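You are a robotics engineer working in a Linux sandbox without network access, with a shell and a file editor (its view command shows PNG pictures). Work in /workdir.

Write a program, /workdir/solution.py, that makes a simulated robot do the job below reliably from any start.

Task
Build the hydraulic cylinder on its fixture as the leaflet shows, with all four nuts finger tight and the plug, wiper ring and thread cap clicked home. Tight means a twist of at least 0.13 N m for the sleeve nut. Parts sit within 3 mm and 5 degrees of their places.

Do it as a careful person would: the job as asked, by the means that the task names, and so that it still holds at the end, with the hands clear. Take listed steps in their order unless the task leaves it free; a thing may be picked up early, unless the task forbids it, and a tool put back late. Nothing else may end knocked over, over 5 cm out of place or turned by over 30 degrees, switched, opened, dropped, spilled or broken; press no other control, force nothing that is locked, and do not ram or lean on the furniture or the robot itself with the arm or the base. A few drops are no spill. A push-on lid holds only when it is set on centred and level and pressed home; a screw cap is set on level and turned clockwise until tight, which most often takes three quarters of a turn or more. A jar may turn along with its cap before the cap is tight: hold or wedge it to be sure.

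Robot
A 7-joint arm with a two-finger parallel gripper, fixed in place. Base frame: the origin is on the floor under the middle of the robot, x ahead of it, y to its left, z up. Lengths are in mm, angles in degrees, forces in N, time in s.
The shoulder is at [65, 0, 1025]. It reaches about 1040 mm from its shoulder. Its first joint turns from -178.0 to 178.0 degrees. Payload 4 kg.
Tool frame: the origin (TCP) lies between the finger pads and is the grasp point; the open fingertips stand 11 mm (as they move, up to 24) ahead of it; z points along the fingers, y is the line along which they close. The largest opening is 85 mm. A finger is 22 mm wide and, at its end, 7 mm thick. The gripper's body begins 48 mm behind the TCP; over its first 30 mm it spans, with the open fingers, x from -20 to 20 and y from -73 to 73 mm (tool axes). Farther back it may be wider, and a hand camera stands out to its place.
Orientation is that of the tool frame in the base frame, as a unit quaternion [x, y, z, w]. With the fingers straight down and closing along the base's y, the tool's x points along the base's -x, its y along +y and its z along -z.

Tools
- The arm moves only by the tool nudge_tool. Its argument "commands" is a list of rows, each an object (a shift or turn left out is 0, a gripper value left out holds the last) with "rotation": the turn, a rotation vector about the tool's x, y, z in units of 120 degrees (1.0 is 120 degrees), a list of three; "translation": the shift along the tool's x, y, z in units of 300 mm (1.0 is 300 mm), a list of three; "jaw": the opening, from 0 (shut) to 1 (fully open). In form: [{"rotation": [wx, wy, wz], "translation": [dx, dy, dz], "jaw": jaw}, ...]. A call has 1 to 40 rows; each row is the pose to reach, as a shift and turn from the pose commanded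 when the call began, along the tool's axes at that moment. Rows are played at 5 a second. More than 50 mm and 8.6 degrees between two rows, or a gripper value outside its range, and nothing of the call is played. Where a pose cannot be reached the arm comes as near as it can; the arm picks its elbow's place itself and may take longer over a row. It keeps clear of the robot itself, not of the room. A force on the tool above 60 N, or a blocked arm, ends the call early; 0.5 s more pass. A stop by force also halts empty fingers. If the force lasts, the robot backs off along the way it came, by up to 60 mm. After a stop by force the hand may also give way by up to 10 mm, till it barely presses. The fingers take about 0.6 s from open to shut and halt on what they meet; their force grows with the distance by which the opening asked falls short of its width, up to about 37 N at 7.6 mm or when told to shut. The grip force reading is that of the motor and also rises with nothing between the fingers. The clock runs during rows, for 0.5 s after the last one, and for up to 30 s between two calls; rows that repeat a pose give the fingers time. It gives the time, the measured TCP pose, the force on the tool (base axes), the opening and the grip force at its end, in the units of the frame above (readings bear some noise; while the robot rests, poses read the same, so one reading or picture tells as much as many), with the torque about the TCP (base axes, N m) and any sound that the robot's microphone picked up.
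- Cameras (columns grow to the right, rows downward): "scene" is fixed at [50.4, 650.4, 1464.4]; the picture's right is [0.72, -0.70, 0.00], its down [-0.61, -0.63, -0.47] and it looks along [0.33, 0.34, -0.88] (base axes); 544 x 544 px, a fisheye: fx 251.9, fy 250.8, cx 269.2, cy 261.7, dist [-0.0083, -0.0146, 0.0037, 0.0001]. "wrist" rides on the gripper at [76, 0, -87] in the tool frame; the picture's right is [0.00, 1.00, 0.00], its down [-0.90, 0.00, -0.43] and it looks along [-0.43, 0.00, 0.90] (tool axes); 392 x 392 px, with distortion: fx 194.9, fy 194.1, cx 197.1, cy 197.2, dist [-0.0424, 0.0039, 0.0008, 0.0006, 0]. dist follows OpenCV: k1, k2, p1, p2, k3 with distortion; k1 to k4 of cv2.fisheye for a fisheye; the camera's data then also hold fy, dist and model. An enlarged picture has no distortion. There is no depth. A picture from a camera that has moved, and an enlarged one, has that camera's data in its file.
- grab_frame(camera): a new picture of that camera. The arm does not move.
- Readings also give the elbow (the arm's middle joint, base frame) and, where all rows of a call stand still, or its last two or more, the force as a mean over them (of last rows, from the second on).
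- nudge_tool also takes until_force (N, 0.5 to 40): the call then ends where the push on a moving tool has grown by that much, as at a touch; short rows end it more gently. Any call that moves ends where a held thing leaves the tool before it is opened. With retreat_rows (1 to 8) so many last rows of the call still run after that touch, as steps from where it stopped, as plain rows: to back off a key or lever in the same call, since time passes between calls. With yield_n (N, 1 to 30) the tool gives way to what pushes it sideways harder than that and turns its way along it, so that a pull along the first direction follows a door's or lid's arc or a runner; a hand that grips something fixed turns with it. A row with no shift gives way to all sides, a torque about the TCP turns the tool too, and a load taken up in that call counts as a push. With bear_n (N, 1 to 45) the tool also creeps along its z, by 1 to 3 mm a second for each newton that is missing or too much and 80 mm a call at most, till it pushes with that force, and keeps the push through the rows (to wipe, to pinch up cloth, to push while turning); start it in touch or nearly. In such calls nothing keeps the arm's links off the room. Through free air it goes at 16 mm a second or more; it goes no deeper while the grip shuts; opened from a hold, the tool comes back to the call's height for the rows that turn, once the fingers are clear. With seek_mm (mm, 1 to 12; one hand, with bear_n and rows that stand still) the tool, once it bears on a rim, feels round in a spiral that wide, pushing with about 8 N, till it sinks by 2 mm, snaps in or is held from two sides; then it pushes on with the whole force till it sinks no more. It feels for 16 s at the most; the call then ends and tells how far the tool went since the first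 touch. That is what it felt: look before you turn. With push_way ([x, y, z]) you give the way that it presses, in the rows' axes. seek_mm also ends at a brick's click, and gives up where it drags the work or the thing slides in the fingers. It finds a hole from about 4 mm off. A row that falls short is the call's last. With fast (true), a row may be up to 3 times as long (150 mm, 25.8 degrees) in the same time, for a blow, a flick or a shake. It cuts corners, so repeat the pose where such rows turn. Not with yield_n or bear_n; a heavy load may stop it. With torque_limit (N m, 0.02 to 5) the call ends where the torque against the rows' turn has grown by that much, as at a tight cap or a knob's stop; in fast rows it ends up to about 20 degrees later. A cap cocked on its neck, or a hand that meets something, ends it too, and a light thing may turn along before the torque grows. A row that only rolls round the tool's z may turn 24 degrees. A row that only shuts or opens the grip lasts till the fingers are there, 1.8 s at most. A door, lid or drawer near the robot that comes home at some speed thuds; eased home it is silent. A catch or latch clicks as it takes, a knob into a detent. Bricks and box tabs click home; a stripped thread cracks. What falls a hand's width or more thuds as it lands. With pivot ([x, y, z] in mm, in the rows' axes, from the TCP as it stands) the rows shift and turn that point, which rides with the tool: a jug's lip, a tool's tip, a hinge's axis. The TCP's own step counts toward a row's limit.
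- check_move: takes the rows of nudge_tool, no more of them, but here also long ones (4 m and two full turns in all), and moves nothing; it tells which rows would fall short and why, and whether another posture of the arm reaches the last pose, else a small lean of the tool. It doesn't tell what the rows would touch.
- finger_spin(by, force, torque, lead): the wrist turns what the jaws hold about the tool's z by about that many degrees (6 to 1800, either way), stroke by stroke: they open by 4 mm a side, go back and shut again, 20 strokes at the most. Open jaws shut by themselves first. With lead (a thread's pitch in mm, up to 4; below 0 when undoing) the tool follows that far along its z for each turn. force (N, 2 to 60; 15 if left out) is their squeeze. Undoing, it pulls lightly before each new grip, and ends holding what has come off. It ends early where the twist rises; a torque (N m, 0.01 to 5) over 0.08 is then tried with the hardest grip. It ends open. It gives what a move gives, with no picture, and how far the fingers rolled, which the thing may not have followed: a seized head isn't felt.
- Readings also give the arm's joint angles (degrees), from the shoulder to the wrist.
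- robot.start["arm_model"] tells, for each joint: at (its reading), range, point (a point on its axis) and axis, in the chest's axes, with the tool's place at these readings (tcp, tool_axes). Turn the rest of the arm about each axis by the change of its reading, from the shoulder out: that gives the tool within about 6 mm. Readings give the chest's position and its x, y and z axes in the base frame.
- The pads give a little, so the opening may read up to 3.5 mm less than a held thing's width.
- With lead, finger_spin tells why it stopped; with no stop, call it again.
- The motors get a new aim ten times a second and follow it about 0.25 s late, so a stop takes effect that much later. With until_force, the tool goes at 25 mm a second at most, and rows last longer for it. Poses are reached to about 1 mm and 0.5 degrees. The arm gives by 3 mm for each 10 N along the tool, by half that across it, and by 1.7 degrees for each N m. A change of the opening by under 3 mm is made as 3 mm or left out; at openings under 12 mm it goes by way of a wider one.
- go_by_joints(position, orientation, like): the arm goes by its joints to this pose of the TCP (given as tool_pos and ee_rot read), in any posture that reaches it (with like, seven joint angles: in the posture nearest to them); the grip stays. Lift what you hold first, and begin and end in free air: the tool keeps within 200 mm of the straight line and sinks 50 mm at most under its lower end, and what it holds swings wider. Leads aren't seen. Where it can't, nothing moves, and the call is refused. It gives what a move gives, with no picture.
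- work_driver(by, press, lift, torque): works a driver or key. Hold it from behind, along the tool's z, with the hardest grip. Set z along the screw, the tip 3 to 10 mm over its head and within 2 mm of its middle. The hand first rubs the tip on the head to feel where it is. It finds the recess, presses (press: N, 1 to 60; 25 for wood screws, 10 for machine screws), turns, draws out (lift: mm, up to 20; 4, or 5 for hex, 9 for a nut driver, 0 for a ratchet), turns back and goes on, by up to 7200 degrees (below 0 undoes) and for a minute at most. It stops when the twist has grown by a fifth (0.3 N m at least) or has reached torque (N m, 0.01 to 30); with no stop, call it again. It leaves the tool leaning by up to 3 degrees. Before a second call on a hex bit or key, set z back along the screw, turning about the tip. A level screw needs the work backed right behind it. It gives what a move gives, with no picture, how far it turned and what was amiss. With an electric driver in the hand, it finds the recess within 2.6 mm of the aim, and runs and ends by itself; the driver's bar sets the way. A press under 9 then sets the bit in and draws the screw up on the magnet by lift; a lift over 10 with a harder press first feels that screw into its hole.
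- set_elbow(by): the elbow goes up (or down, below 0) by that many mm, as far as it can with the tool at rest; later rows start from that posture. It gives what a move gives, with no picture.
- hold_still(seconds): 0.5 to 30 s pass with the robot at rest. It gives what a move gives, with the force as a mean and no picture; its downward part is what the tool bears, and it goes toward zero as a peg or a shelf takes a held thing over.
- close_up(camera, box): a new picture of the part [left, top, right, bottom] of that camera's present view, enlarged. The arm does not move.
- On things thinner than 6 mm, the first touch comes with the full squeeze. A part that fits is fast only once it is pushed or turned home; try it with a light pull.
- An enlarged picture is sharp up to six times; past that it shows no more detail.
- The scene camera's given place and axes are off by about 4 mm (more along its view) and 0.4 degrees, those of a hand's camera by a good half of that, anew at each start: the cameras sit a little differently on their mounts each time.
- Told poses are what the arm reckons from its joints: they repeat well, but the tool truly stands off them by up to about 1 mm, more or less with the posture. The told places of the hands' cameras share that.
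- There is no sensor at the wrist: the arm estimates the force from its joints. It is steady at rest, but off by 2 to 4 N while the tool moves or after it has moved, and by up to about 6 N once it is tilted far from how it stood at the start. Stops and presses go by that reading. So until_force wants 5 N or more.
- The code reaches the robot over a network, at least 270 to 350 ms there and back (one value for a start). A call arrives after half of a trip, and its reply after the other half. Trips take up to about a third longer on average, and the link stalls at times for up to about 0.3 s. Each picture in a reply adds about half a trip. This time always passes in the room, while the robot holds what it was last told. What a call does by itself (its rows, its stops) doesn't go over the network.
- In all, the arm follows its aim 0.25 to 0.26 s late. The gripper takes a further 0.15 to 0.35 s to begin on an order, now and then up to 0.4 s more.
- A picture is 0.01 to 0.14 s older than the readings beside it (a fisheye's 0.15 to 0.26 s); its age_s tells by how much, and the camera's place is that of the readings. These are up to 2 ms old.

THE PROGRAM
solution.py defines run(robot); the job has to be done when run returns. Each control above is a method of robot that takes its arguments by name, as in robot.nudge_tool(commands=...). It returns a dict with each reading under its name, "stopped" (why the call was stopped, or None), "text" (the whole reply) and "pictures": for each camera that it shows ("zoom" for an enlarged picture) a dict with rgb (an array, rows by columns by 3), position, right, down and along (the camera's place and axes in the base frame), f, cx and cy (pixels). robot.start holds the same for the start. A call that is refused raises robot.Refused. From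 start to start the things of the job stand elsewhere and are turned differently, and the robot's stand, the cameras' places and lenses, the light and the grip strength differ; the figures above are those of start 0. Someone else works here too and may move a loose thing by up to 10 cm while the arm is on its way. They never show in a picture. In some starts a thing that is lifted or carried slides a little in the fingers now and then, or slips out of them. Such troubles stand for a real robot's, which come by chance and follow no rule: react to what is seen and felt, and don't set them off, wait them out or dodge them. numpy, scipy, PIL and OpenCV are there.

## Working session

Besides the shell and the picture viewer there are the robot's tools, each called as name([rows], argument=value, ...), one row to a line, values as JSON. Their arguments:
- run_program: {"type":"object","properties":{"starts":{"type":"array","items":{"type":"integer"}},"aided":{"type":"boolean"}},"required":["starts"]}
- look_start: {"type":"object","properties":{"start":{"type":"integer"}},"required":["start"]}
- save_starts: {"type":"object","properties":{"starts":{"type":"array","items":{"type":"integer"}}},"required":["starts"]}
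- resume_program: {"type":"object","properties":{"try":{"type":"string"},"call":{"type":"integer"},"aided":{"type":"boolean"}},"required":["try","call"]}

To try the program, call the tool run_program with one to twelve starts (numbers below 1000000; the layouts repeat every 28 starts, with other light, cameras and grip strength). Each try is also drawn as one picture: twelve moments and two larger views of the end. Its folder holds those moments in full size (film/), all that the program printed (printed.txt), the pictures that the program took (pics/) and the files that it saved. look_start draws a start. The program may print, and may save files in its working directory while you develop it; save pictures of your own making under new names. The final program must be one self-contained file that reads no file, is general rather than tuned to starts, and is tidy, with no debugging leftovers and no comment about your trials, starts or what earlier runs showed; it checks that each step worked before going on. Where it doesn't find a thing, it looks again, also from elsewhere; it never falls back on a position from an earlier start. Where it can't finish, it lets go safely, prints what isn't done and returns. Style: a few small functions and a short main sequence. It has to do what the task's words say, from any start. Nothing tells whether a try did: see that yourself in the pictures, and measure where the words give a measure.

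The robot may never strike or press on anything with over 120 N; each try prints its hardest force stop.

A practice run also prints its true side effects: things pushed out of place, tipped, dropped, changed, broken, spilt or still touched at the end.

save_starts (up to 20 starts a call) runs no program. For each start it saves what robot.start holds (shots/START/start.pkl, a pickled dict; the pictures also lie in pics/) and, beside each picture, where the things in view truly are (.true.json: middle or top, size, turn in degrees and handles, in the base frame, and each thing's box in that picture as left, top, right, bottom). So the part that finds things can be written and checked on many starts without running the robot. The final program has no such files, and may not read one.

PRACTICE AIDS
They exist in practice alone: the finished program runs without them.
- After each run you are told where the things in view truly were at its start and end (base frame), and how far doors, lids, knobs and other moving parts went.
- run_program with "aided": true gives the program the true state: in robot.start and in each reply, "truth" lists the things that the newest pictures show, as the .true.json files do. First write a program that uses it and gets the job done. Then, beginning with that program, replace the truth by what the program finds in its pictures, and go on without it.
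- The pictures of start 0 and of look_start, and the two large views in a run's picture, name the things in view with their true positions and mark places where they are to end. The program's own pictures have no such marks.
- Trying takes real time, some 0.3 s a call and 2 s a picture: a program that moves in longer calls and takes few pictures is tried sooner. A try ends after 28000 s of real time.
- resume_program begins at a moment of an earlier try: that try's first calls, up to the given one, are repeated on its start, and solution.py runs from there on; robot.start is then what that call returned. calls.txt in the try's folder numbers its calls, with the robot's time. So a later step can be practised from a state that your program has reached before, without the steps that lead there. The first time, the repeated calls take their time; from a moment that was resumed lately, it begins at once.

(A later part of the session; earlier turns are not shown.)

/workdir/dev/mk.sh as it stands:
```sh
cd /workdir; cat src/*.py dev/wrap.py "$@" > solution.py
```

```bash
cd /workdir && cat src/e_bench.py src/f_handle.py
```

```text
# ---------------------------------------------------------------- the bench

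# Views as (the hand's lean, how far above the picture's middle the thing is seen), in the order of preference.
FROM_ABOVE = [(10, 14), (0, 24), (0, 12)] + [(lean, 14) for lean in range(15, 56, 5)]
ASLANT = [(0, -8), (0, 0), (20, 35), (30, 26), (40, 16), (50, 10)]
PARTS = list(FALLEN) + ["sleeve nut"] * 3
LEANING = (1, 1, 1, 3, 3, 3)    # how freely the pose of a part that may lean on something is refined


class Bench:
    """The fixture, the parts fitted to it and the loose ones round it."""

    def __init__(self, arm):
        fixture, self.wood = search_fixture(arm)
        self.arm, self.fixture = arm, measure_fixture(arm, fixture)
        self.level = self.fixture[2, 3]
        self.loose, self.fitted, self.props, self.held, self.surveys = [], [], [], None, 0
        self.known_spots = [apply(self.fixture, FIXTURE.hull)]
        self.survey(None)

    def missing(self):
        fitted = [part.name for part in self.fitted]
        return [name for name in dict.fromkeys(PARTS) if fitted.count(name) < PARTS.count(name)]

    def free_height(self, part=None):
        """The height at which the TCP passes over everything, with this part in the fingers."""
        tallest = max([self.level + FIXTURE.height] + [other.hull[:, 2].max() for other in self.fitted])
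        hanging = 0 if part is None else norm(part.hull - self.arm.tool[:3, 3], axis=1).max()
        return tallest + 14 + max(26, hanging + 6)

    def face(self, point, distance, views, turn=0):
        """Goes to the first of the views that is in reach. False if none is."""
        for lean, above in views:
            view = facing(point, heading(point) + turn, lean, distance, above)
            view = raised(view, max(self.free_height() - view[2, 3], 0))
            if reachable(view):
                self.arm.travel(view, self.free_height(), OPEN)
                return True
        return False

    def inspect(self, point, radius, distance, wanted, turn=0):
        """Looks at a patch of the bench from above and notes the parts on it. Returns the wanted ones."""
        if not self.face(point, distance, FROM_ABOVE, turn):
            return []
        picture = self.arm.look(point, radius)
        painted = colours(picture, self.wood)
        found = spot_parts(picture, painted, self, wanted)

        def outdated(old):
            shown = painted[picture.silhouette(old.shape, old.pose)]
            gone = picture.shows(picture.project(old.hull)).all() and (shown == WOOD).mean() > 0.95
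            return gone or any(norm((old.middle - new.middle)[:2]) < 0.7 * (old.shape.radius + new.shape.radius)
                               for new in found)

        self.loose = [old for old in self.loose if not outdated(old)] + found
        self.known_spots += [part.middle for part in found if part.score > 0.6]
        for seal in (part for part in found if part.name == "barrel seal" and not self.props):
            rest = match([picture], "seal rest", (*seal.middle[:2], self.level), 0, 12, 1.5)
            self.props += [rest] if rest.score > 0.5 else []
        FOUND(self,found)
        return [part for part in found if part.name == wanted]

    def survey(self, wanted):
        """Looks the whole bench over; each further time from other places."""
        columns = (-300, 20, 340) if self.surveys % 2 == 0 else (-460, -140, 180, 500)
        for x, y in [(x, -125) for x in columns] + [(x, 125) for x in columns[::-1]]:
            self.inspect(apply(self.fixture, (x, y, 10)), 185, 470, wanted, (0, 0, 25, -25)[self.surveys % 4])
        self.surveys += 1

    def measure(self, part):
        """Settles from two close views how the part rests. False if it is no such part."""
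        pictures = [look_at(self.arm, part)]
        if self.face(part.middle, 340, ASLANT):
            pictures.append(look_at(self.arm, part))
        matches = [match(pictures, part.name, (*part.middle[:2], self.level + height), tilt, 14, 1)
                   for tilt, height in attitudes(part.name)]
        # An underside has more edges to miss.
        best = max(matches, key=lambda guess: guess.score + 0.1 * (guess.tilt > 150))
        if 5 < best.tilt < 60:
            best = Part(part.name, *fit(pictures, part.shape, best.pose, LEANING))
        MEASURED(self,part,matches,best)
        part.pose = best.pose
        return best.score > 0.35

    def perches(self):
        """Places on the fixture and right beside it where a dropped part may come to rest."""
        top = 132.5 if any(part.name == "head cap" for part in self.fitted) else 32
        for x, y in product(range(-90, 121, 30), range(-60, 61, 30)):
            if max(abs(x), abs(y)) < 40:
                heights = [top]
            else:
                heights = [8] if abs(y) < 40 and -70 < x < 115 else [0, 8]
            yield from apply(self.fixture, [(x, y, height) for height in heights])

    def find_perched(self, name):
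        """Looks from all sides for a part that has dropped on the fixture. None if there is none."""
        middle, pictures = apply(self.fixture, (20, 0, 50)), []
        solids = self.fitted + [Part("fixture", self.fixture)]
        for views, turn in ((FROM_ABOVE, 0), (ASLANT, -120), (ASLANT, 0), (ASLANT, 120)):
            if self.face(middle, 300, views, turn):
                pictures.append(self.arm.look(middle, 120))
                pictures[-1].others = solids
        best = None
        for place, tilt in product(self.perches(), (0, *FALLEN[name])):
            guess = match(pictures, name, place, tilt, 23, 1.5)
            part = Part(name, *fit(pictures, guess.shape, guess.pose, LEANING))
            free = not any(solid.shape.holds(apply(inv(solid.pose), [part.middle])) for solid in solids)
            DBG(place,tilt,part,free)
            if free and part.score > (best.score if best else 0.5):
                best = part
        PERCHED(self,name,best)
        return best

    def find(self, name):
        """A loose part of this name, freshly measured."""
        surveys = self.surveys + 4
        for _ in range(20):
            known = [part for part in self.loose if part.name == name]
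            if not known and self.surveys == surveys:
                break
            if not known:
                if self.surveys + 4 > surveys and (part := self.find_perched(name)):
                    self.loose.append(part)
                    return part
                self.survey(name)
                continue
            last = max(known, key=lambda part: part.score)
            self.loose.remove(last)
            found = self.inspect(last.middle, 125, 330, name)
            part = min(found, key=lambda part: norm(part.middle - last.middle) - 100 * part.score, default=None)
            if part and norm(part.middle - last.middle) < 60:
                if self.measure(part):
                    return part
                self.loose.remove(part)
            elif part:
                part.score += 1
        raise Failed(f"the {name} was not found")

    def things(self, but=None):
        """Points on the fixture and on all other things but one."""
        others = [other.hull for other in self.loose + self.fitted + self.props if other is not but]
        return np.vstack([apply(self.fixture, FIXTURE.hull), apply(self.fixture, TOPS)] + others)

    def obstacles(self, part, near):
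        """Points on what stands round `near`, other than the part. The leaflet leans behind all parts."""
        x, y, _ = apply(inv(self.fixture), near)
        across, up = (values.ravel() for values in np.meshgrid(np.arange(-300, 301, 15), np.arange(0, 290, 12)))
        leaflet = apply(self.fixture, np.c_[x + across, max(225, y + part.shape.radius + 18) + 0.26 * up, up])
        points = np.vstack([self.things(part), leaflet])
        return points[norm((points - near)[:, :2], axis=1) < 150 + 1.2 * (points[:, 2] - self.level)]

    def free_spots(self):
        """Places between the things seen, so surely on the bench, the roomiest first."""
        outline = cv2.convexHull(np.vstack(self.known_spots)[:, :2].astype(np.float32))
        spots = apply(self.fixture, grid(450, 30))
        spots = spots[abs(norm((spots - SHOULDER)[:, :2], axis=1) - 530) < 110]
        taken = self.things()[:, :2]
        inside = np.array([cv2.pointPolygonTest(outline, spot[:2].tolist(), True) for spot in spots])
        room = np.minimum(cKDTree(taken).query(spots[:, :2])[0], 50 + 2 * inside)
        return spots[np.argsort(-room)][:50]


def look_at(arm, part):
    return arm.look(part.middle, part.shape.size + 16)


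# ---------------------------------------------------------------- handling

# Per standing part: its width between the pads, and the height of the fingertips above its foot.
GRIPS = {"port plug": (18.8, 10.5), "barrel seal": (7.6, 0.7), "cylinder barrel": (48.6, 46), "piston rod": (15.8, 92),
         "stop tube": (29.3, 11), "gland bush": (48.8, 9.5), "head cap": (28, 18), "sleeve nut": (17, 8.5),
         "wiper ring": (25.7, 1.8), "thread cap": (18, 5), "seal rest": (24, 2)}
SEAL_WALL, HEAD_WIDTH = 20.6, 80
PAD = 6


def pad_height(lean):
    """How high the middle of the grip has to stay for the corners of the fingertips to clear a surface."""
    return 0.7 + PAD * np.cos(np.radians(lean)) + 10.5 * abs(np.sin(np.radians(lean)))


@dataclass
class Grasp:
    part: Part
    width: float
    yaw: float              # against the part's yaw
    lean: float = 0
    swivel: float = 0       # the change of lean that stands a fallen part up, or lays an inverted one down
    aside: float = 0        # from the part's axis to the middle of the grip
    lift: float = 0         # above the usual grip
    tight: bool = False     # the fingers open less than usual
    held: np.ndarray = None     # the part's pose in the tool frame, once it is taken
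    seen: np.ndarray = None     # the same as the camera sees it, to tell a slide by

    @property
    def opening(self):
        return min(self.width + (7 if self.tight else 9 if self.aside else 13), OPEN)

    @property
    def release(self):
        return min(self.width + (5 if self.aside else 9), OPEN)

    @property
    def least_gap(self):
        """Below this opening the fingers are empty. On a ring's wall, leaning pads shut further than upright ones."""
        return self.width - (5 if self.aside else 3.5)

    @property
    def hover(self):
        """How far back the fingers are clear of the part."""
        return max(self.part.hull[:, 2].max() - self.tool()[2, 3] + 36, 55) / np.cos(np.radians(self.lean))

    @property
    def skew(self):
        """The angle between the pads and a standing nut's flats."""
        return abs(self.yaw % 60 - 30) if self.part.name == "sleeve nut" and not self.part.lying else 0

    @property
    def ready(self):
        """Whether the part can be fitted as it is held."""
        return self.part.tilt < 30 and self.lean == self.lift == self.skew == 0

    @property
    def useful(self):
        """Whether it serves for more than bringing the part to a better place."""
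        return self.ready or self.swivel != 0

    def tool(self):
        part, to_tcp = self.part, frame((0, self.aside, PAD - fingertip(self.width)))
        if part.tilt < 30:
            height = max(GRIPS[part.name][1] + PAD + self.lift, pad_height(self.lean))
            return part.pose @ pointing((0, 0, height), self.yaw, self.lean) @ to_tcp
        point, yaw = part.middle, part.yaw + self.yaw
        point[2] = max(point[2], part.hull[:, 2].min() + pad_height(self.lean) + self.lift)
        if self.swivel:
            to_be_down = np.sign(self.lean) * direction(yaw)
            point -= to_be_down * max(pad_height(self.lean + self.swivel) - ((part.hull - point) @ to_be_down).max(), 0)
        return pointing(point, yaw, self.lean) @ to_tcp


def grasps(part):
    """All ways to take the part."""
    (width, height), length = GRIPS[part.name], part.shape.height
    yaws = (90, 270) if part.name == "seal rest" else range(0, 360, 15)
    leans = (0, 8, 16, 24, 32, 40, -12, -24)
    if part.name == "barrel seal":
        # A leaning seal is taken by its higher side, where the fingers can reach deeper.
        lift, higher = (-3, 0.5 * SEAL_WALL * np.sin(np.radians(part.tilt))) if part.tilt > 5 else (0, -np.inf)
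        ways = product(yaws, leans, (SEAL_WALL, -SEAL_WALL))
        return [Grasp(part, width, yaw, lean, aside=aside, lift=lift) for yaw, lean, aside in ways
                if part.pose[2, :3] @ direction(yaw - 90) * aside > higher]
    if part.tilt < 30:
        styles = [{}, {"tight": True}] + ([{"tight": True, "lift": 4}] if length - height > 8 else [])
        ways = [Grasp(part, width, yaw, lean, **style) for yaw, lean, style in product(yaws, leans, styles)]
        return [grasp for grasp in ways if grasp.skew < 30]
    if part.name == "head cap":
        width, yaws = HEAD_WIDTH, range(0, 360, 90)
    if part.tilt > 150:
        ways = [(50, -90), (-40, 90)] + [(lean, 0) for lean in leans]
        return [Grasp(part, width, yaw, *way) for yaw, way in product(yaws, ways)]
    holds = [(width, 0), (width, 180)] + [(length, yaw) for yaw in (90, 270) if length < OPEN - 10]
    ways = product(holds, leans + (48,), (0, 8), (False, True))
    return ([Grasp(part, width, 180, 50, -part.tilt), Grasp(part, width, 0, -40, part.tilt)]
            + [Grasp(part, *hold, lean, lift=lift, tight=tight) for hold, lean, lift, tight in ways])


def clearance(tool, grasp, points):
    """The least room between the hand and the points, on its way to `tool` and up again. Below 0 they overlap."""
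    back = backed(tool, grasp.hover)
    over = within_reach(raised(back, CARRYING - back[2, 3]))
    if not reachable(tool) or not reachable(over) or overreach(tool @ frame((0, 0, 40 - grasp.hover))) > 0:
        return -np.inf
    boxes, room = hand_boxes(grasp.opening), np.inf
    for pose in [back, raised(back, 50)] + [raised(tool, height) for height in (0, 45, 90, 135)]:
        local = apply(inv(within_reach(pose)), points)[:, None]
        outside = np.maximum(boxes[:, 0] - local, local - boxes[:, 1])
        room = min(room, (norm(np.maximum(outside, 0), axis=2) + np.minimum(outside.max(2), 0)).min(initial=99))
    return room


def plan_grasp(bench, part):
    """The best way to take the part."""
    def cost(grasp):
        detour = 0 if grasp.useful else 5 + abs(grasp.lean) / 20 + abs(grasp.lift) / 4 + grasp.skew / 10
        return detour + 2.5 * grasp.tight + abs(wrap(part.yaw + grasp.yaw - heading(part.middle))) / 100

    points, best, best_merit = bench.obstacles(part, part.middle), None, -np.inf
    for grasp in sorted(grasps(part), key=cost):
        if best_merit > 12 - cost(grasp):
            break
        room = clearance(grasp.tool(), grasp, points)
        merit = min(room, 12) + 3 * min(room - 2, 0) - cost(grasp)
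        if room > -3 and merit > best_merit:
            best, best_merit = grasp, merit
    if best is None:
        raise Failed(f"there is no room to take the {part.name}")
    LOG('    plan',part.name,round(part.tilt),'turn',round(wrap(part.yaw+best.yaw-heading(part.middle))),'lean',best.lean,round(best.swivel),'w',best.width,best.lift,best.tight,best.skew,'r',round(norm((part.middle-SHOULDER)[:2])),round(best_merit,1))
    return best


def sight(picture, part, reach):
    """The pose of a resting part within `reach` of where it is thought to be, and the share of its outline found."""
    turns = (-8, -4, 0, 4, 8) if part.shape.period > 1 or part.lying else (0,)
    poses = [upright(part.middle, turn) @ frame(-part.middle) @ part.pose for turn in turns]
    return fit([picture], part.shape, best_match([picture], part.shape, poses, reach, 0.6))


def take(bench, part):
    """Lifts the part. Returns the grasp."""
    arm, grasp = bench.arm, plan_grasp(bench, part)
    part.score = 2
    arm.travel(backed(grasp.tool(), grasp.hover), bench.free_height(), grasp.opening)
    pose, share = sight(look_at(arm, part), part, 6)
    LOG('    sight',part.name,(pose-part.pose)[:3,3].round(1).tolist(),round(share,2))
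    if share < 0.27:
        raise Lost(f"the {part.name} is not where it was")
    part.pose = pose
    tool = grasp.tool()
    arm.play([backed(tool, back) for back in np.r_[np.arange(grasp.hover, 8, -10), 6, 3, 0]], until_force=12)
    if arm.tool[2, 3] < tool[2, 3] + 3 - min(grasp.lift, 0):
        arm.jaws(0)
    if not grasp.least_gap <= arm.gap <= grasp.width + 3.5:
        let_go(bench, grasp)
        raise Lost(f"the fingers did not close on the {part.name}")
    grasp.held = inv(arm.tool) @ part.pose
    grasp.held[1, 3] -= apply(inv(arm.tool), part.middle)[1] + grasp.aside
    part.pose = arm.tool @ grasp.held
    grasp.seen = inv(arm.tool) @ sight(look_at(arm, part), part, 2)[0]
    bench.loose.remove(part)
    bench.held = grasp
    arm.play([within_reach(raised(arm.aim, height)) for height in (3, 8, 16, 28, 42, 60)])
    check_grip(bench, grasp)
    return grasp


def check_grip(bench, grasp):
    """Keeps track of the held part. One that has slipped out is to be looked for below the hand."""
    arm, part = bench.arm, grasp.part
    part.pose = arm.tool @ grasp.held
    if arm.gap < grasp.least_gap:
        bench.loose.append(Part(part.name, upright((*part.middle[:2], bench.level)), 2))
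        raise Lost(f"the {part.name} slipped out")


def track_slide(bench, grasp):
    """How far the held part has slid down in the fingers. Takes that into account; inf if the part is askew."""
    arm, shape = bench.arm, grasp.part.shape
    check_grip(bench, grasp)
    picture, before = look_at(arm, grasp.part), arm.tool @ grasp.seen
    picture.others = bench.fitted
    guess = best_match([picture], shape, [raised(before, -drop) for drop in np.arange(-2, 14, 0.5)], 0.6, 0.6)
    pose, share = fit([picture], shape, guess, (0.2, 0.2, 1, 0.1, 0.1, 1))
    drop = before[2, 3] - pose[2, 3]
    SLID(arm,grasp,drop,share)
    if share < 0.3:
        return np.inf
    if drop > 1.5:
        grasp.held, grasp.seen = (frame((0, 0, drop)) @ pose for pose in (grasp.held, grasp.seen))
    return drop


def carry(bench, grasp, pose):
    """Takes the held part over everything to this pose."""
    try:
        bench.arm.travel(pose @ inv(grasp.held), bench.free_height(grasp.part))
    finally:
        check_grip(bench, grasp)


def room_to_take(part, points, enough):
    """The room that the best useful grasp has, as far as it is short of `enough`."""
    room = -np.inf
    for grasp in (grasp for grasp in grasps(part) if grasp.useful and not grasp.tight):
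        room = max(room, clearance(grasp.tool(), grasp, points)) if room < enough else room
    return min(room, enough)


def free_place(bench, grasp):
    """A pose on the bench for the held part, with room to let it go and to take it again."""
    part, lean = grasp.part, grasp.lean + grasp.swivel
    now = wrap(yaw_of(bench.arm.tool) - heading(part.middle))
    best, best_room = None, 0
    for spot in bench.free_spots():
        points = bench.obstacles(part, spot)
        for turn in sorted(range(-120, 121, 30), key=lambda turn: abs(turn - now)):
            pose = part.shape.resting(spot, pointing((0, 0, 0), heading(spot) + turn, lean) @ grasp.held)
            room = min(clearance(pose @ inv(grasp.held), grasp, points),
                       cKDTree(points[:, :2]).query(apply(pose, part.shape.hull)[:, :2])[0].min(), 20)
            if room > best_room:
                room = min(room, max(room_to_take(Part(part.name, pose), points, 20), 1))
            if room > best_room:
                best, best_room = pose, room
            if room == 20:
                return best
    if best is None:
        raise Failed(f"there is no room to put the {part.name} down")
    return best


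def put_down(bench, grasp):
    """Takes the held part to a free place, turned by the grasp's swivel, and leaves it there."""
    place = free_place(bench, grasp)
    carry(bench, grasp, raised(place, 20))
    set_down(bench, grasp, place)


def set_down(bench, grasp, place):
    """Lowers the held part from just above this place till it bears, and lets go."""
    part = grasp.part
    bench.arm.shift(-28, 1.5, until_force=6)
    check_grip(bench, grasp)
    LOG('    put',(part.pose-place)[:3,3].round(1).tolist(),round(part.tilt))
    let_go(bench, grasp)
    part.pose = place
    bench.loose.append(part)


def let_go(bench, grasp):
    arm, bench.held = bench.arm, None
    arm.jaws(grasp.release)
    arm.play([backed(arm.aim, back) for back in (3, 8, 16, 28, 42, 60)])


def fetch(bench, name):
    """Takes the part standing and with upright fingers; where need be, it is first brought nearer or stood up."""
    for _ in range(8):
        grasp = take(bench, bench.find(name))
        if grasp.ready and not grasp.swivel:
            return grasp
        put_down(bench, grasp)
    raise Failed(f"the {name} can't be taken upright")


def turn_over(bench, part):
    """Takes a part whose ends look alike and sets it down the other way up, by a quarter turn at a time."""
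    bench.loose.append(part)
    grasp = take(bench, part)
    grasp.held = grasp.held @ frame((0, 0, part.shape.height), (0, 180, 0))
    put_down(bench, grasp)
    for _ in range(5):
        if part.tilt > 30:
            put_down(bench, take(bench, part))
```

```bash
cd /workdir && cat src/g_build.py; cat dev/final.py
```

```text
# ---------------------------------------------------------------- fitting

@dataclass
class Step:
    """Where a part goes, in the fixture's frame. Heights are those of the part's foot."""
    name: str
    entry: float                # it meets the rim or the rod's tip
    rest: float                 # the fingers let go
    seat: float                 # it is home
    press_gap: float = None     # the opening with which the fingertips press it home
    clicks: bool = False
    bears: bool = True          # it bears at `rest`, else the hand can't follow it further
    at: tuple = (0, 0)


LEAFLET = [
    Step("port plug", 37, 29.5, 28, press_gap=0, clicks=True, at=PORT),
    Step("barrel seal", 45, 44, 32, press_gap=40.5),
    Step("cylinder barrel", 44, 37, 37),
    Step("piston rod", 107, 44, 44),
    Step("stop tube", 180, 99, 60, bears=False),
    Step("gland bush", 180, 103, 99, press_gap=22, bears=False),
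    Step("head cap", 180, 116, 116),
    *(Step("sleeve nut", 141, 140, 132, at=rod) for rod in TIE_RODS),
    Step("wiper ring", 180, 145.5, 144, press_gap=18.5, clicks=True),
    Step("thread cap", 180, 168, 166.5, press_gap=0, clicks=True),
]
NUT_PITCH, NUT_TWIST = 1.5, 0.25
STIFFNESS = 1.55    # N for each mm that the hand is asked into what it bears on


def hold_over(bench, grasp, step):
    """Carries the held part over its place. Returns its pose just above the entry, by a fresh look at the fixture."""
    turn = yaw_of(pointing((0, 0, 0), 90) @ grasp.held)
    place = upright((*step.at, step.entry + 4), 90 * round(turn / 90) if step.name == "head cap" else turn)
    carry(bench, grasp, raised(bench.fixture, 14) @ place)
    picture = bench.arm.look(apply(bench.fixture, (*step.at, step.entry)), 70)
    picture.others = bench.fitted + [grasp.part]
    fixture, share = fit([picture], FIXTURE, bench.fixture, (1, 1, 0.05, 0.01, 0.01, 0.1))
    LOG('    refit',step.name,(inv(bench.fixture)@fixture)[:3,3].round(2).tolist(),round(share,2))
    return (fixture if share > 0.4 and norm((fixture - bench.fixture)[:3, 3]) < 2 else bench.fixture) @ place


def height_of(bench, grasp):
    check_grip(bench, grasp)
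    return grasp.part.foot[2] - bench.level


def lower(bench, grasp, step):
    """Lowers the held part, slowly at the entry and at the end, till it bears or is down."""
    arm, floor = bench.arm, step.rest - (7 if step.bears else 0)
    start = height = height_of(bench, grasp)
    path = []
    while height > floor:
        height = max(height - (1.3 if height > step.entry - 3 or height < step.rest + 6 else 4), floor)
        path.append(raised(arm.aim, height - start))
    arm.play(path, until_force=7)
    LOG('    lowered',step.name,(inv(bench.fixture)@arm.tool@grasp.held)[:3,3].round(1).tolist())


def insert(bench, grasp, step, above):
    """Lowers the held part from the pose `above` and feels for the way in if it lands early. False if it stays out."""
    def is_in():
        return arm.clicked or height_of(bench, grasp) < step.rest + 3

    arm = bench.arm
    arm.move(above @ inv(grasp.held), 5)
    for _ in range(3):
        lower(bench, grasp, step)
        if not is_in():
            track_slide(bench, grasp)
        if not is_in():
            arm.play([arm.aim] * 3, bear_n=10, seek_mm=3)
            LOG('    sought',step.name,(inv(bench.fixture)@arm.tool@grasp.held)[:3,3].round(1).tolist())
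        if is_in():
            return True
    arm.shift(step.entry + 10 - height_of(bench, grasp), 5)
    return False


def set_on(bench, step, wary):
    """Fetches a part and sets it on its place. One that won't go in, or hangs low in the fingers, is put back."""
    bench.arm.clicked = False
    grasp = fetch(bench, step.name)
    above = hold_over(bench, grasp, step)
    if track_slide(bench, grasp) > 3.5 and wary or not insert(bench, grasp, step, above):
        put_down(bench, grasp)
        raise Lost(f"the {step.name} did not sit well in the fingers")
    if step.name == "sleeve nut":
        spin(bench.arm, 1650)
    let_go(bench, grasp)


def push_down(arm, top, step, limit):
    """Presses till the part is home or the force passes `limit`, and goes up again.

    Returns how far above `top` the hand got, or inf if the fingertips spread and began to slide off.
    """
    arm.shift(-12)
    idle = arm.reply["wrist_force"][2]
    arm.shift(-26, 1.5, until_force=6)
    for _ in range(25):
        push, proud = arm.reply["wrist_force"][2] - idle, arm.tool[2, 3] - top[2, 3]
        home = push > 12 and (arm.clicked if step.clicks else proud < 1.2)
        spread = arm.gap > step.press_gap + 3
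        if home or spread or push > limit or not -3 < proud < step.rest - step.seat + 6:
            break
        arm.play([raised(arm.aim, -1.5), raised(arm.aim, -3)])
    LOG('    pressed',step.name,round(push,1),round(proud,1),arm.clicked,'SPREAD' if spread else '')
    if spread:
        arm.shift(push / STIFFNESS)
        arm.jaws(2 * SHAPES[step.name].radius + 6)
    arm.shift(30 + push)
    return np.inf if spread else proud


def press(bench, part, step):
    """Presses on the part's top with the fingertips till it clicks or is down on its seat. False if it isn't there.

    A ring may sit askew, so the hand is turned by a right angle before it presses harder.
    """
    arm, point = bench.arm, apply(part.pose, (0, 0, part.shape.height + fingertip(step.press_gap)))
    for turn, limit in ((90, 27), (0, 32), (90, 32), (0, 40), (90, 48), (0, 48)):
        top = pointing(point, yaw_of(bench.fixture) + turn)
        arm.travel(raised(top, 30), bench.free_height(), step.press_gap)
        proud = push_down(arm, top, step, limit)
        in_vain = part.name == "wiper ring" and limit > (30 if proud < 0.5 else 35)
        if proud < -3 or in_vain or proud < 2 and (arm.clicked or not step.clicks):
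            return proud >= -3
    raise Failed(f"the {part.name} does not go home")


def locate(bench, part, least_share=0.35):
    """Measures a part that should be on its seat, from further views where need be. False if it isn't there."""
    arm, pictures = bench.arm, []
    turns = range(0, 60, 6) if part.shape.period == 60 else (0,)
    guesses = [raised(part.pose, height) @ upright((0, 0, 0), turn) for height in range(-1, 12) for turn in turns]
    for view in (None, 40, -40):
        if view is not None:
            bench.face(part.middle, 260, FROM_ABOVE, view)
        pictures.append(look_at(arm, part))
        pictures[-1].others = bench.fitted
        guess = best_match(pictures, part.shape, guesses, 1.3, 0.6)
        pose, share = fit(pictures, part.shape, guess, (0.5, 0.5, 1, 0.1, 0.1, 3))
        LOG('    locate',part.name,(inv(part.pose)@pose)[:3,3].round(1).tolist(),round(share,2))
        if share > least_share and (pose[2, 3] < part.foot[2] + 2.5 or view == -40):
            part.pose = pose
            return True
    return False


def fit_part(bench, step):
    """Fits one part and makes sure of it. One that slips out right over its place may have dropped into it.

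    The wiper ring clicks only one way up, which can't be seen, so a silent one is turned over.
    """
    part, silent = Part(step.name, bench.fixture @ upright((*step.at, step.seat))), False
    for attempt in range(10):
        slipped = None
        try:
            if silent:
                print(f"the {step.name} did not click; turning it over")
                silent = False
                turn_over(bench, Part(part.name, part.pose))
            set_on(bench, step, wary=attempt < 4)
        except Lost as trouble:
            LOG('    LOST',trouble)
            print(f"{trouble}; trying again")
            slipped, bench.held = bench.held, None
            if slipped is None or norm((slipped.part.foot - part.foot)[:2]) > 10:
                continue
            let_go(bench, slipped)
        there = step.press_gap is None or press(bench, part, step)
        if there and (step.press_gap is None or slipped and not bench.arm.clicked):
            there = locate(bench, part, 0.5 if slipped else 0.35)
        silent = there and step.clicks and not bench.arm.clicked
        if there and not silent:
            break
    else:
        raise Failed(f"the {step.name} could not be fitted")
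    TRUE(bench.arm,bench,part)
    if part.foot[2] - bench.level > (step.rest if step.name == "sleeve nut" else step.seat) + 3:
        raise Failed(f"the {step.name} is not down on its seat")
    bench.fitted.append(part)


# ---------------------------------------------------------------- the nuts

def spin(arm, degrees, **options):
    """Screws a nut down by so many degrees, or till the twist rises. Returns how far the fingers rolled."""
    rolled = 0
    while rolled < degrees - 30:
        reply = arm.note(arm.robot.finger_spin(by=degrees - rolled, lead=NUT_PITCH, **options))
        rolled += reply["fingers rolled"]
        if reply["stopped"] or reply["fingers rolled"] < 30:
            break
    return rolled


def twist_felt(reply):
    """The twist at which the last turning ended (N m)."""
    stop = reply["stopped"] or ""
    slipped = re.search(r"at about ([\d.]+) N m", stop)
    return NUT_TWIST if "torque asked for" in stop else float(slipped[1]) if slipped else 0


def tighten(bench, nut):
    """Turns a nut till it is tight. True if it was so already."""
    arm, ahead = bench.arm, heading(nut.middle)
    grasp = Grasp(nut, GRIPS[nut.name][0], ahead - nut.yaw)
    arm.travel(raised(grasp.tool(), 55), bench.free_height(), grasp.release)
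    nut.pose = raised(nut.pose, bench.level + 132 - nut.foot[2])
    if not locate(bench, nut):
        raise Failed("a sleeve nut has come off")
    grasp.yaw = wrap(nut.yaw + 90 - ahead, 60) + ahead - nut.yaw
    seated = nut.foot[2] < bench.level + 135
    arm.travel(raised(grasp.tool(), 20), bench.free_height(), grasp.release)
    arm.move(grasp.tool(), 4, until_force=10)
    rolled = spin(arm, 1800, torque=NUT_TWIST)
    twist = twist_felt(arm.reply)
    LOG('    tight',seated,rolled,twist)
    arm.shift(50)
    TRUE(arm,bench,nut)
    return seated and rolled < 60 and twist > 0.18


def tighten_nuts(bench):
    """Goes round the nuts crosswise till none of them turns any further."""
    loose = [part for part in bench.fitted if part.name == "sleeve nut"]
    for _ in range(5):
        loose = [nut for nut in loose if not tighten(bench, nut)]
    if loose:
        raise Failed("a sleeve nut does not get tight")


# ---------------------------------------------------------------- tidying up

def spot_prop(bench, home):
    """Where a prop is now: at its own place or, by further views, round about."""
    pictures = []
    for reach, views, turn in ((20, FROM_ABOVE, 0), (120, ASLANT, 0), (120, ASLANT, 50), (120, ASLANT, -50)):
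        bench.face(home.middle, 330, views, turn)
        pictures.append(bench.arm.look(home.middle, 150))
        pictures[-1].others = bench.fitted
        prop = match(pictures, home.name, home.foot, 0, reach, 1.5)
        LOG('    prop',(prop.foot-home.foot).round(1).tolist(),round(wrap(prop.yaw-home.yaw,180)),round(prop.score,2))
        if prop.score > 0.65:
            return prop
    raise Failed(f"the {home.name} was not found")


def way_home(bench, prop, home):
    """The pose nearest to a prop's old one to which it can be taken low over the bench."""
    grasp, points = plan_grasp(bench, prop), bench.obstacles(prop, home.middle)
    for turn in sorted(range(0, 360, 15), key=lambda turn: abs(wrap(turn, home.shape.period))):
        for offset in sorted(grid(20, 20), key=norm):
            place = upright(home.foot + offset, home.yaw + turn)
            way = swing(grasp.tool(), place @ inv(prop.pose) @ grasp.tool(), roll(grasp.tool()))
            if all(clearance(tool, grasp, points) > 4 for tool in way[::-1]):
                return place
    raise Failed(f"there is no room to put the {home.name} back")


def put_back(bench, home):
    """Returns a prop to its place if a falling part has knocked it aside."""
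    for _ in range(5):
        prop = spot_prop(bench, home)
        if norm(prop.foot - home.foot) < 35 and abs(wrap(prop.yaw - home.yaw, home.shape.period)) < 22:
            return
        bench.loose = [prop]
        place = way_home(bench, prop, home)
        try:
            grasp = take(bench, prop)
            bench.arm.travel(raised(place, 20) @ inv(grasp.held), 0)
            set_down(bench, grasp, place)
        except Lost as trouble:
            print(f"{trouble}; trying again")
            bench.held = None
    raise Failed(f"the {home.name} is not back in its place")


def stand_clear(arm, bench):
    """Puts down what the fingers still hold, and takes the hand up and away."""
    try:
        if bench and bench.held:
            put_down(bench, bench.held)
    except (Failed, arm.robot.Refused) as trouble:
        print(f"could not put the part on a free place: {trouble}")
        arm.shift(-400, 5, until_force=6)
        let_go(bench, bench.held)
    arm.shift(max(HIGH - arm.tool[2, 3], 0), 10)


# ---------------------------------------------------------------- the job

def build(robot):
    arm, bench, to_do = Arm(robot), None, [step.name for step in LEAFLET] + ["tidying up"]
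    try:
        bench = Bench(arm)
        for step, following in zip(LEAFLET, LEAFLET[1:] + [None]):
            fit_part(bench, step)
            if step.name == "sleeve nut" and following.name != step.name:
                tighten_nuts(bench)
            to_do.remove(step.name)
        while bench.props:
            put_back(bench, bench.props.pop())
        print("The cylinder is built.")
    except (Failed, robot.Refused) as trouble:
        LOG('FAILED',trouble)
        print(f"Stopped: {trouble}. Not done: {', '.join(to_do)}.")
    finally:
        stand_clear(arm, bench)
import glob,re
src=''.join(open(f).read() for f in sorted(glob.glob('/workdir/src/*.py')))
out=[l for l in src.split('\n') if not re.match(r'\s+(LOG|DBG|TRUE|FOUND|MEASURED|PERCHED|SLID|HELD)\(',l)]
s='\n'.join(out).replace('def build(robot):','def run(robot):')
open('/workdir/solution.py','w').write(s)
print(len(out),'lines; longest',max(map(len,out)), 'over 130:',sum(len(l)>130 for l in out))
```

```bash
cd /workdir && sh dev/mk.sh dev/aid.py dev/e27.py dev/main.py && python3 -m py_compile solution.py && tail -30 solution.py
```

```text
    t=_near(bench.arm,best)
    LOG('    measured',part.name,[(round(m.tilt),round(float(m.score),2)) for m in matches],'true',t and (t['tilt'],(best.middle-t['centre']).round(1).tolist()),'at',apply(inv(bench.fixture),best.middle).round().tolist())
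def SLID(arm,grasp,drop,share):
    t=_near(arm,grasp.part)
    LOG('    HELD',grasp.part.name,t and (apply(inv(arm.tool),t['centre'])-apply(grasp.held,(0,0,grasp.part.shape.height/2))).round(1).tolist(),'tilt',t and t['tilt'],round(grasp.part.tilt),'slid',round(drop,1),round(share,2))
def PERCHED(bench,name,best):
    t=best and _near(bench.arm,best)
    LOG('    perched',name,best and (apply(inv(bench.fixture),best.middle).round().tolist(),round(best.tilt),round(best.score,2)),'true',t and (t['tilt'],(best.middle-t['centre']).round(1).tolist()))
_put_back=put_back
def put_back(bench,home):
    def report(tag):
        t=_near(bench.arm,home,200)
        if t: print(tag,round(norm((t['centre']-home.middle)[:2])),'mm',round(wrap([v for k,v in t.items() if k.startswith('turn') or k=='yaw'][0]-home.yaw,180)),'deg',end='; ')
    _put_back(bench,home); report('first')
    rng=np.random.default_rng(int(home.foot[0]))
    for k in range(3):
        try:
            prop=spot_prop(bench,home); bench.loose=[prop]; g=take(bench,prop)
            for _ in range(300):
                place=upright(home.foot+rng.uniform(20,100)*direction(rng.uniform(0,360)),home.yaw+rng.uniform(30,150)+180*rng.integers(2))
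                pts=bench.obstacles(prop,place[:3,3])
                if clearance(place@inv(g.held),g,pts)>5 and cKDTree(pts[:,:2]).query(apply(place,prop.shape.hull)[:,:2])[0].min()>8 and abs(apply(inv(bench.fixture),place[:3,3])[1])<140: break
            carry(bench,g,raised(place,20)); set_down(bench,g,place); look_at(bench.arm,prop); report('moved')
        except Lost as e: print('test lost',e); bench.held=None
        _put_back(bench,home); report('back')
def run(robot):
    global SPY
    SPY=Spy(robot)
    try: build(SPY)
    except Exception: LOG('FAILED CRASH',_tb.format_exc()); print('CRASH')
```

run_program(starts=[21,25,233,9], aided=true)

```text
start 21: the program ran to its end; ended at 1791 s after 571 calls; force stops 0; side effects: none; picture: runs/055_start21/film.png
truly, at the start (base frame, mm): barrel seal middle [474.0, 597.0, 754.0], turned -80.0 degrees; cylinder barrel middle [389.0, 493.0, 775.0], turned 68.0 degrees; piston rod middle [644.0, 434.0, 808.0], turned 88.0 degrees; stop tube middle [359.0, 314.0, 751.0], turned -148.0 degrees; gland bush middle [436.0, 737.0, 749.0], turned 32.0 degrees; head cap middle [418.0, 151.0, 754.0], turned -20.0 degrees; sleeve nut middle [325.0, 387.0, 750.0], turned 126.0 degrees; sleeve nut middle [469.0, 525.0, 750.0], turned -20.0 degrees; sleeve nut middle [611.0, 371.0, 750.0], turned 23.0 degrees; wiper ring middle [369.0, 2.0, 745.0], turned -166.0 degrees; port plug middle [580.0, 261.0, 750.0], turned 28.0 degrees; thread cap middle [601.0, 220.0, 749.0], turned 94.0 degrees
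truly, at the end (base frame, mm): barrel seal middle [510.0, 410.0, 774.0], turned 172.0 degrees; cylinder barrel middle [510.0, 410.0, 812.0], turned 6.0 degrees; head cap middle [511.0, 410.0, 870.0], turned -90.0 degrees; sleeve nut middle [540.0, 440.0, 882.0], turned -47.0 degrees; sleeve nut middle [540.0, 380.0, 882.0], turned 24.0 degrees; sleeve nut middle [480.0, 440.0, 882.0], turned 160.0 degrees; sleeve nut middle [480.0, 380.0, 882.0], turned -112.0 degrees; wiper ring middle [511.0, 410.0, 889.0], turned -172.0 degrees; thread cap middle [510.0, 410.0, 916.0], turned 78.0 degrees; seal rest middle [474.0, 578.0, 746.0], turned -81.0 degrees
first 1 mm 0 deg; moved 40 mm -90 deg; back 18 mm 0 deg; moved 93 mm -73 deg; back 18 mm 0 deg; moved 63 mm 64 deg; back 18 mm 0 deg; The cylinder is built.

start 25: the program ran to its end; ended at 1812 s after 601 calls; force stops 0; side effects: none; picture: runs/055_start25/film.png
truly, at the start (base frame, mm): barrel seal middle [428.0, 488.0, 754.0], turned -100.0 degrees; cylinder barrel middle [332.0, 720.0, 775.0], turned 8.0 degrees; piston rod middle [513.0, 555.0, 808.0], turned -131.0 degrees; stop tube middle [590.0, 384.0, 751.0], turned -7.0 degrees; gland bush middle [613.0, 547.0, 749.0], turned -161.0 degrees; head cap middle [547.0, 173.0, 754.0], turned -169.0 degrees; sleeve nut middle [680.0, 158.0, 750.0], turned -15.0 degrees; sleeve nut middle [416.0, 30.0, 750.0], turned -66.0 degrees; sleeve nut middle [363.0, 344.0, 750.0], turned 145.0 degrees; sleeve nut middle [435.0, 148.0, 750.0], turned 12.0 degrees; wiper ring middle [367.0, -15.0, 745.0], turned -40.0 degrees; port plug middle [638.0, 281.0, 750.0], turned 55.0 degrees; thread cap middle [307.0, 315.0, 749.0], turned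 -154.0 degrees
truly, at the end (base frame, mm): barrel seal middle [460.0, 360.0, 774.0], turned -132.0 degrees; cylinder barrel middle [461.0, 360.0, 812.0], turned -48.0 degrees; piston rod middle [461.0, 360.0, 852.0], turned -175.0 degrees; head cap middle [460.0, 360.0, 870.0], turned 180.0 degrees; sleeve nut middle [490.0, 390.0, 882.0], turned -166.0 degrees; sleeve nut middle [430.0, 390.0, 882.0], turned 160.0 degrees; sleeve nut middle [430.0, 330.0, 882.0], turned -53.0 degrees; sleeve nut middle [490.0, 330.0, 882.0], turned 148.0 degrees; wiper ring middle [460.0, 360.0, 889.0], turned -40.0 degrees; thread cap middle [461.0, 360.0, 916.0], turned 161.0 degrees; seal rest middle [428.0, 488.0, 746.0], turned 81.0 degrees
the gland bush is not where it was; trying again
first 1 mm 0 deg; moved 64 mm -67 deg; back 1 mm 0 deg; moved 58 mm -35 deg; back 3 mm 0 deg; moved 40 mm 36 deg; back 1 mm 1 deg; The cylinder is built.

start 233: the program ran to its end; ended at 1739 s after 557 calls; force stops 0; side effects: none; picture: runs/055_start233/film.png
truly, at the start (base frame, mm): barrel seal middle [186.0, 560.0, 754.0], turned -67.0 degrees; cylinder barrel middle [61.0, 562.0, 775.0], turned -77.0 degrees; piston rod middle [317.0, 329.0, 808.0], turned 114.0 degrees; stop tube middle [408.0, 542.0, 751.0], turned 80.0 degrees; gland bush middle [297.0, 684.0, 749.0], turned -1.0 degrees; head cap middle [531.0, 143.0, 754.0], turned -39.0 degrees; sleeve nut middle [275.0, 374.0, 750.0], turned 116.0 degrees; sleeve nut middle [361.0, 194.0, 750.0], turned -104.0 degrees; sleeve nut middle [223.0, 357.0, 750.0], turned -89.0 degrees; sleeve nut middle [429.0, 259.0, 750.0], turned -102.0 degrees; wiper ring middle [580.0, 419.0, 745.0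], turned -94.0 degrees; port plug middle [580.0, 273.0, 750.0], turned -51.0 degrees; thread cap middle [507.0, 346.0, 749.0], turned 0.0 degrees
truly, at the end (base frame, mm): cylinder barrel middle [354.0, 439.0, 812.0], turned -127.0 degrees; piston rod middle [354.0, 439.0, 852.0], turned 99.0 degrees; head cap middle [353.0, 439.0, 870.0], turned -45.0 degrees; sleeve nut middle [353.0, 396.0, 882.0], turned -68.0 degrees; sleeve nut middle [396.0, 439.0, 882.0], turned 75.0 degrees; sleeve nut middle [353.0, 481.0, 882.0], turned 59.0 degrees; sleeve nut middle [311.0, 439.0, 882.0], turned 145.0 degrees; wiper ring middle [353.0, 439.0, 889.0], turned -51.0 degrees; thread cap middle [354.0, 439.0, 916.0], turned 0.0 degrees; seal rest middle [186.0, 561.0, 746.0], turned 112.0 degrees
the cylinder barrel did not sit well in the fingers; trying again
the stop tube slipped out; trying again
the head cap did not sit well in the fingers; trying again
first 1 mm 1 deg; moved 64 mm -45 deg; back 1 mm 0 deg; moved 62 mm -44 deg; back 1 mm 0 deg; moved 28 mm 50 deg; back 1 mm 0 deg; The cylinder is built.

start 9: the program ran to its end; ended at 806 s after 224 calls; force stops 0; side effects: none; picture: runs/055_start9/film.png
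truly, at the start (base frame, mm): barrel seal middle [186.0, 560.0, 754.0], turned -67.0 degrees; cylinder barrel middle [61.0, 562.0, 775.0], turned -77.0 degrees; piston rod middle [317.0, 329.0, 808.0], turned 114.0 degrees; stop tube middle [408.0, 542.0, 751.0], turned 80.0 degrees; gland bush middle [297.0, 684.0, 749.0], turned -1.0 degrees; head cap middle [531.0, 143.0, 754.0], turned -39.0 degrees; sleeve nut middle [275.0, 374.0, 750.0], turned 116.0 degrees; sleeve nut middle [361.0, 194.0, 750.0], turned -104.0 degrees; sleeve nut middle [223.0, 357.0, 750.0], turned -89.0 degrees; sleeve nut middle [429.0, 259.0, 750.0], turned -102.0 degrees; wiper ring middle [580.0, 419.0, 745.0], turned -94.0 degrees; port plug middle [580.0, 273.0, 750.0], turned -51.0 degrees; thread cap middle [507.0, 346.0, 749.0], turned 0.0 degrees
truly, at the end (base frame, mm): barrel seal middle [354.0, 439.0, 774.0], turned -96.0 degrees; cylinder barrel middle [353.0, 438.0, 812.0], turned -120.0 degrees; piston rod middle [372.0, 390.0, 772.0], turned 131.0 degrees; stop tube middle [408.0, 542.0, 751.0], turned 80.0 degrees; gland bush middle [297.0, 684.0, 749.0], turned -1.0 degrees; head cap middle [531.0, 143.0, 754.0], turned -39.0 degrees; sleeve nut middle [223.0, 357.0, 750.0], turned -89.0 degrees; wiper ring middle [580.0, 419.0, 745.0], turned -94.0 degrees; port plug middle [411.0, 381.0, 779.0], turned -36.0 degrees; cylinder leaflet middle [568.0, 706.0, 873.0], turned -38.0 degrees; seal rest middle [186.0, 560.0, 746.0], turned -67.0 degrees
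the piston rod slipped out; trying again
Stopped: the piston rod was not found. Not done: piston rod, stop tube, gland bush, head cap, sleeve nut, sleeve nut, sleeve nut, sleeve nut, wiper ring, thread cap, tidying up.
```

```bash
cd /workdir && grep "^    " runs/055_start9/log.txt | tail -40; ls runs/055_start9 runs/055_start9/pics | head -120
```

```text
    FIX [353.55, 438.76, 739.68] -45.01 [-0.09, -0.36, 2.03] [-0.13, 0.1, 0.11]
    measured port plug [(0, 0.85), (65, 0.37), (90, 0.25), (180, 0.2)] true (0, [-0.2, -0.6, 0.2]) at [278.0, 42.0, 11.0]
    plan port plug 0 turn 2 lean 0 0 w 18.8 0 False 0 r 587 12.0
    sight port plug [-0.0, -0.0, 0.0] 0.73
    refit port plug [0.09, -0.08, 0.01] 0.83
    HELD port plug [-0.2, -0.2, -0.2] tilt 0 0 slid -0.0 0.53
    lowered port plug [81.9, 0.0, 29.5]
    pressed port plug 19.2 -0.4 True 
    TRUE port plug [81.5, -0.2, 28.8] tilt 0
    measured barrel seal [(0, 0.29), (0, 0.85), (16, 0.52), (22, 0.49), (28, 0.49)] true (0, [0.6, 0.6, 0.2]) at [-204.0, -32.0, 15.0]
    plan barrel seal 0 turn -3 lean 0 0 w 7.6 0 False 0 r 575 3.7
    sight barrel seal [-0.0, 0.1, -0.0] 0.76
    refit barrel seal [-0.01, -0.2, 0.02] 0.78
    HELD barrel seal [-0.2, 0.4, -0.7] tilt 0 0 slid 0.1 0.66
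    lowered barrel seal [0.1, -0.2, 43.0]
    pressed barrel seal 21.2 0.1 False 
    TRUE barrel seal [0.2, 0.5, 31.8] tilt 0
    measured cylinder barrel [(0, 0.9), (90, 0.21)] true (0, [0.0, 0.1, -0.4]) at [-294.0, -120.0, 35.0]
    plan cylinder barrel 0 turn -1 lean 0 0 w 48.6 0 False 0 r 562 12.0
    sight cylinder barrel [-0.1, 0.1, -0.0] 0.83
    refit cylinder barrel [0.12, -0.13, -0.02] 0.82
    HELD cylinder barrel [-0.3, -0.1, 0.2] tilt 0 0 slid 0.7 0.74
    lowered cylinder barrel [0.2, -0.3, 36.8]
    locate cylinder barrel [0.3, -0.9, -0.6] 0.75
    TRUE cylinder barrel [0.1, -0.9, 37.3] tilt 0
    measured piston rod [(0, 0.78), (96, 0.25)] true (0, [-0.1, -0.2, -0.3]) at [52.0, -104.0, 68.0]
    plan piston rod 0 turn -6 lean 0 0 w 15.8 0 False 0 r 417 11.9
    sight piston rod [-0.1, -0.1, -0.0] 0.76
    LOST the piston rod slipped out
    FALSE piston rod 96 0.18
    perched piston rod None true None
    FALSE wiper ring 0 0.46
    FALSE piston rod 96 0.29
    perched piston rod None true None
    FALSE piston rod 96 0.27
    perched piston rod None true None
    FALSE piston rod 96 0.23
runs/055_start9:
calls.txt
film
film.png
log.txt
p0002.pk
p0004.pk
p0006.pk
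p0009.pk
p0011.pk
p0013.pk
p0016.pk
p0023.pk
p0025.pk
p0027.pk
p0030.pk
p0032.pk
p0034.pk
p0036.pk
p0037.pk
p0040.pk
p0042.pk
p0045.pk
p0048.pk
p0049.pk
p0062.pk
p0064.pk
p0065.pk
p0067.pk
p0069.pk
p0072.pk
p0075.pk
p0076.pk
p0092.pk
p0094.pk
p0095.pk
p0097.pk
p0099.pk
p0102.pk
p0105.pk
p0106.pk
p0111.pk
p0113.pk
p0114.pk
p0116.pk
p0118.pk
p0121.pk
p0125.pk
p0127.pk
p0129.pk
p0131.pk
p0133.pk
p0135.pk
p0137.pk
p0139.pk
p0141.pk
p0143.pk
p0145.pk
p0147.pk
p0149.pk
p0152.pk
p0154.pk
p0157.pk
p0159.pk
p0161.pk
p0164.pk
p0166.pk
p0168.pk
p0170.pk
p0172.pk
p0175.pk
p0178.pk
p0180.pk
p0183.pk
p0185.pk
p0187.pk
p0189.pk
p0191.pk
p0193.pk
p0195.pk
p0197.pk
p0199.pk
p0201.pk
p0203.pk
p0205.pk
p0207.pk
p0210.pk
p0212.pk
p0214.pk
p0217.pk
p0219.pk
p0221.pk
p0223.pk
pics
printed.txt
solution.py

runs/055_start9/pics:
000_scene.json
000_scene.png
000_wrist.json
000_wrist.png
003_zoom.json
003_zoom.png
005_zoom.json
005_zoom.png
008_zoom.json
008_zoom.png
012_zoom.json
012_zoom.png
014_zoom.json
014_zoom.png
017_zoom.json
017_zoom.png
020_zoom.json
020_zoom.png
031_zoom.json
031_zoom.png
034_zoom.json
034_zoom.png
```

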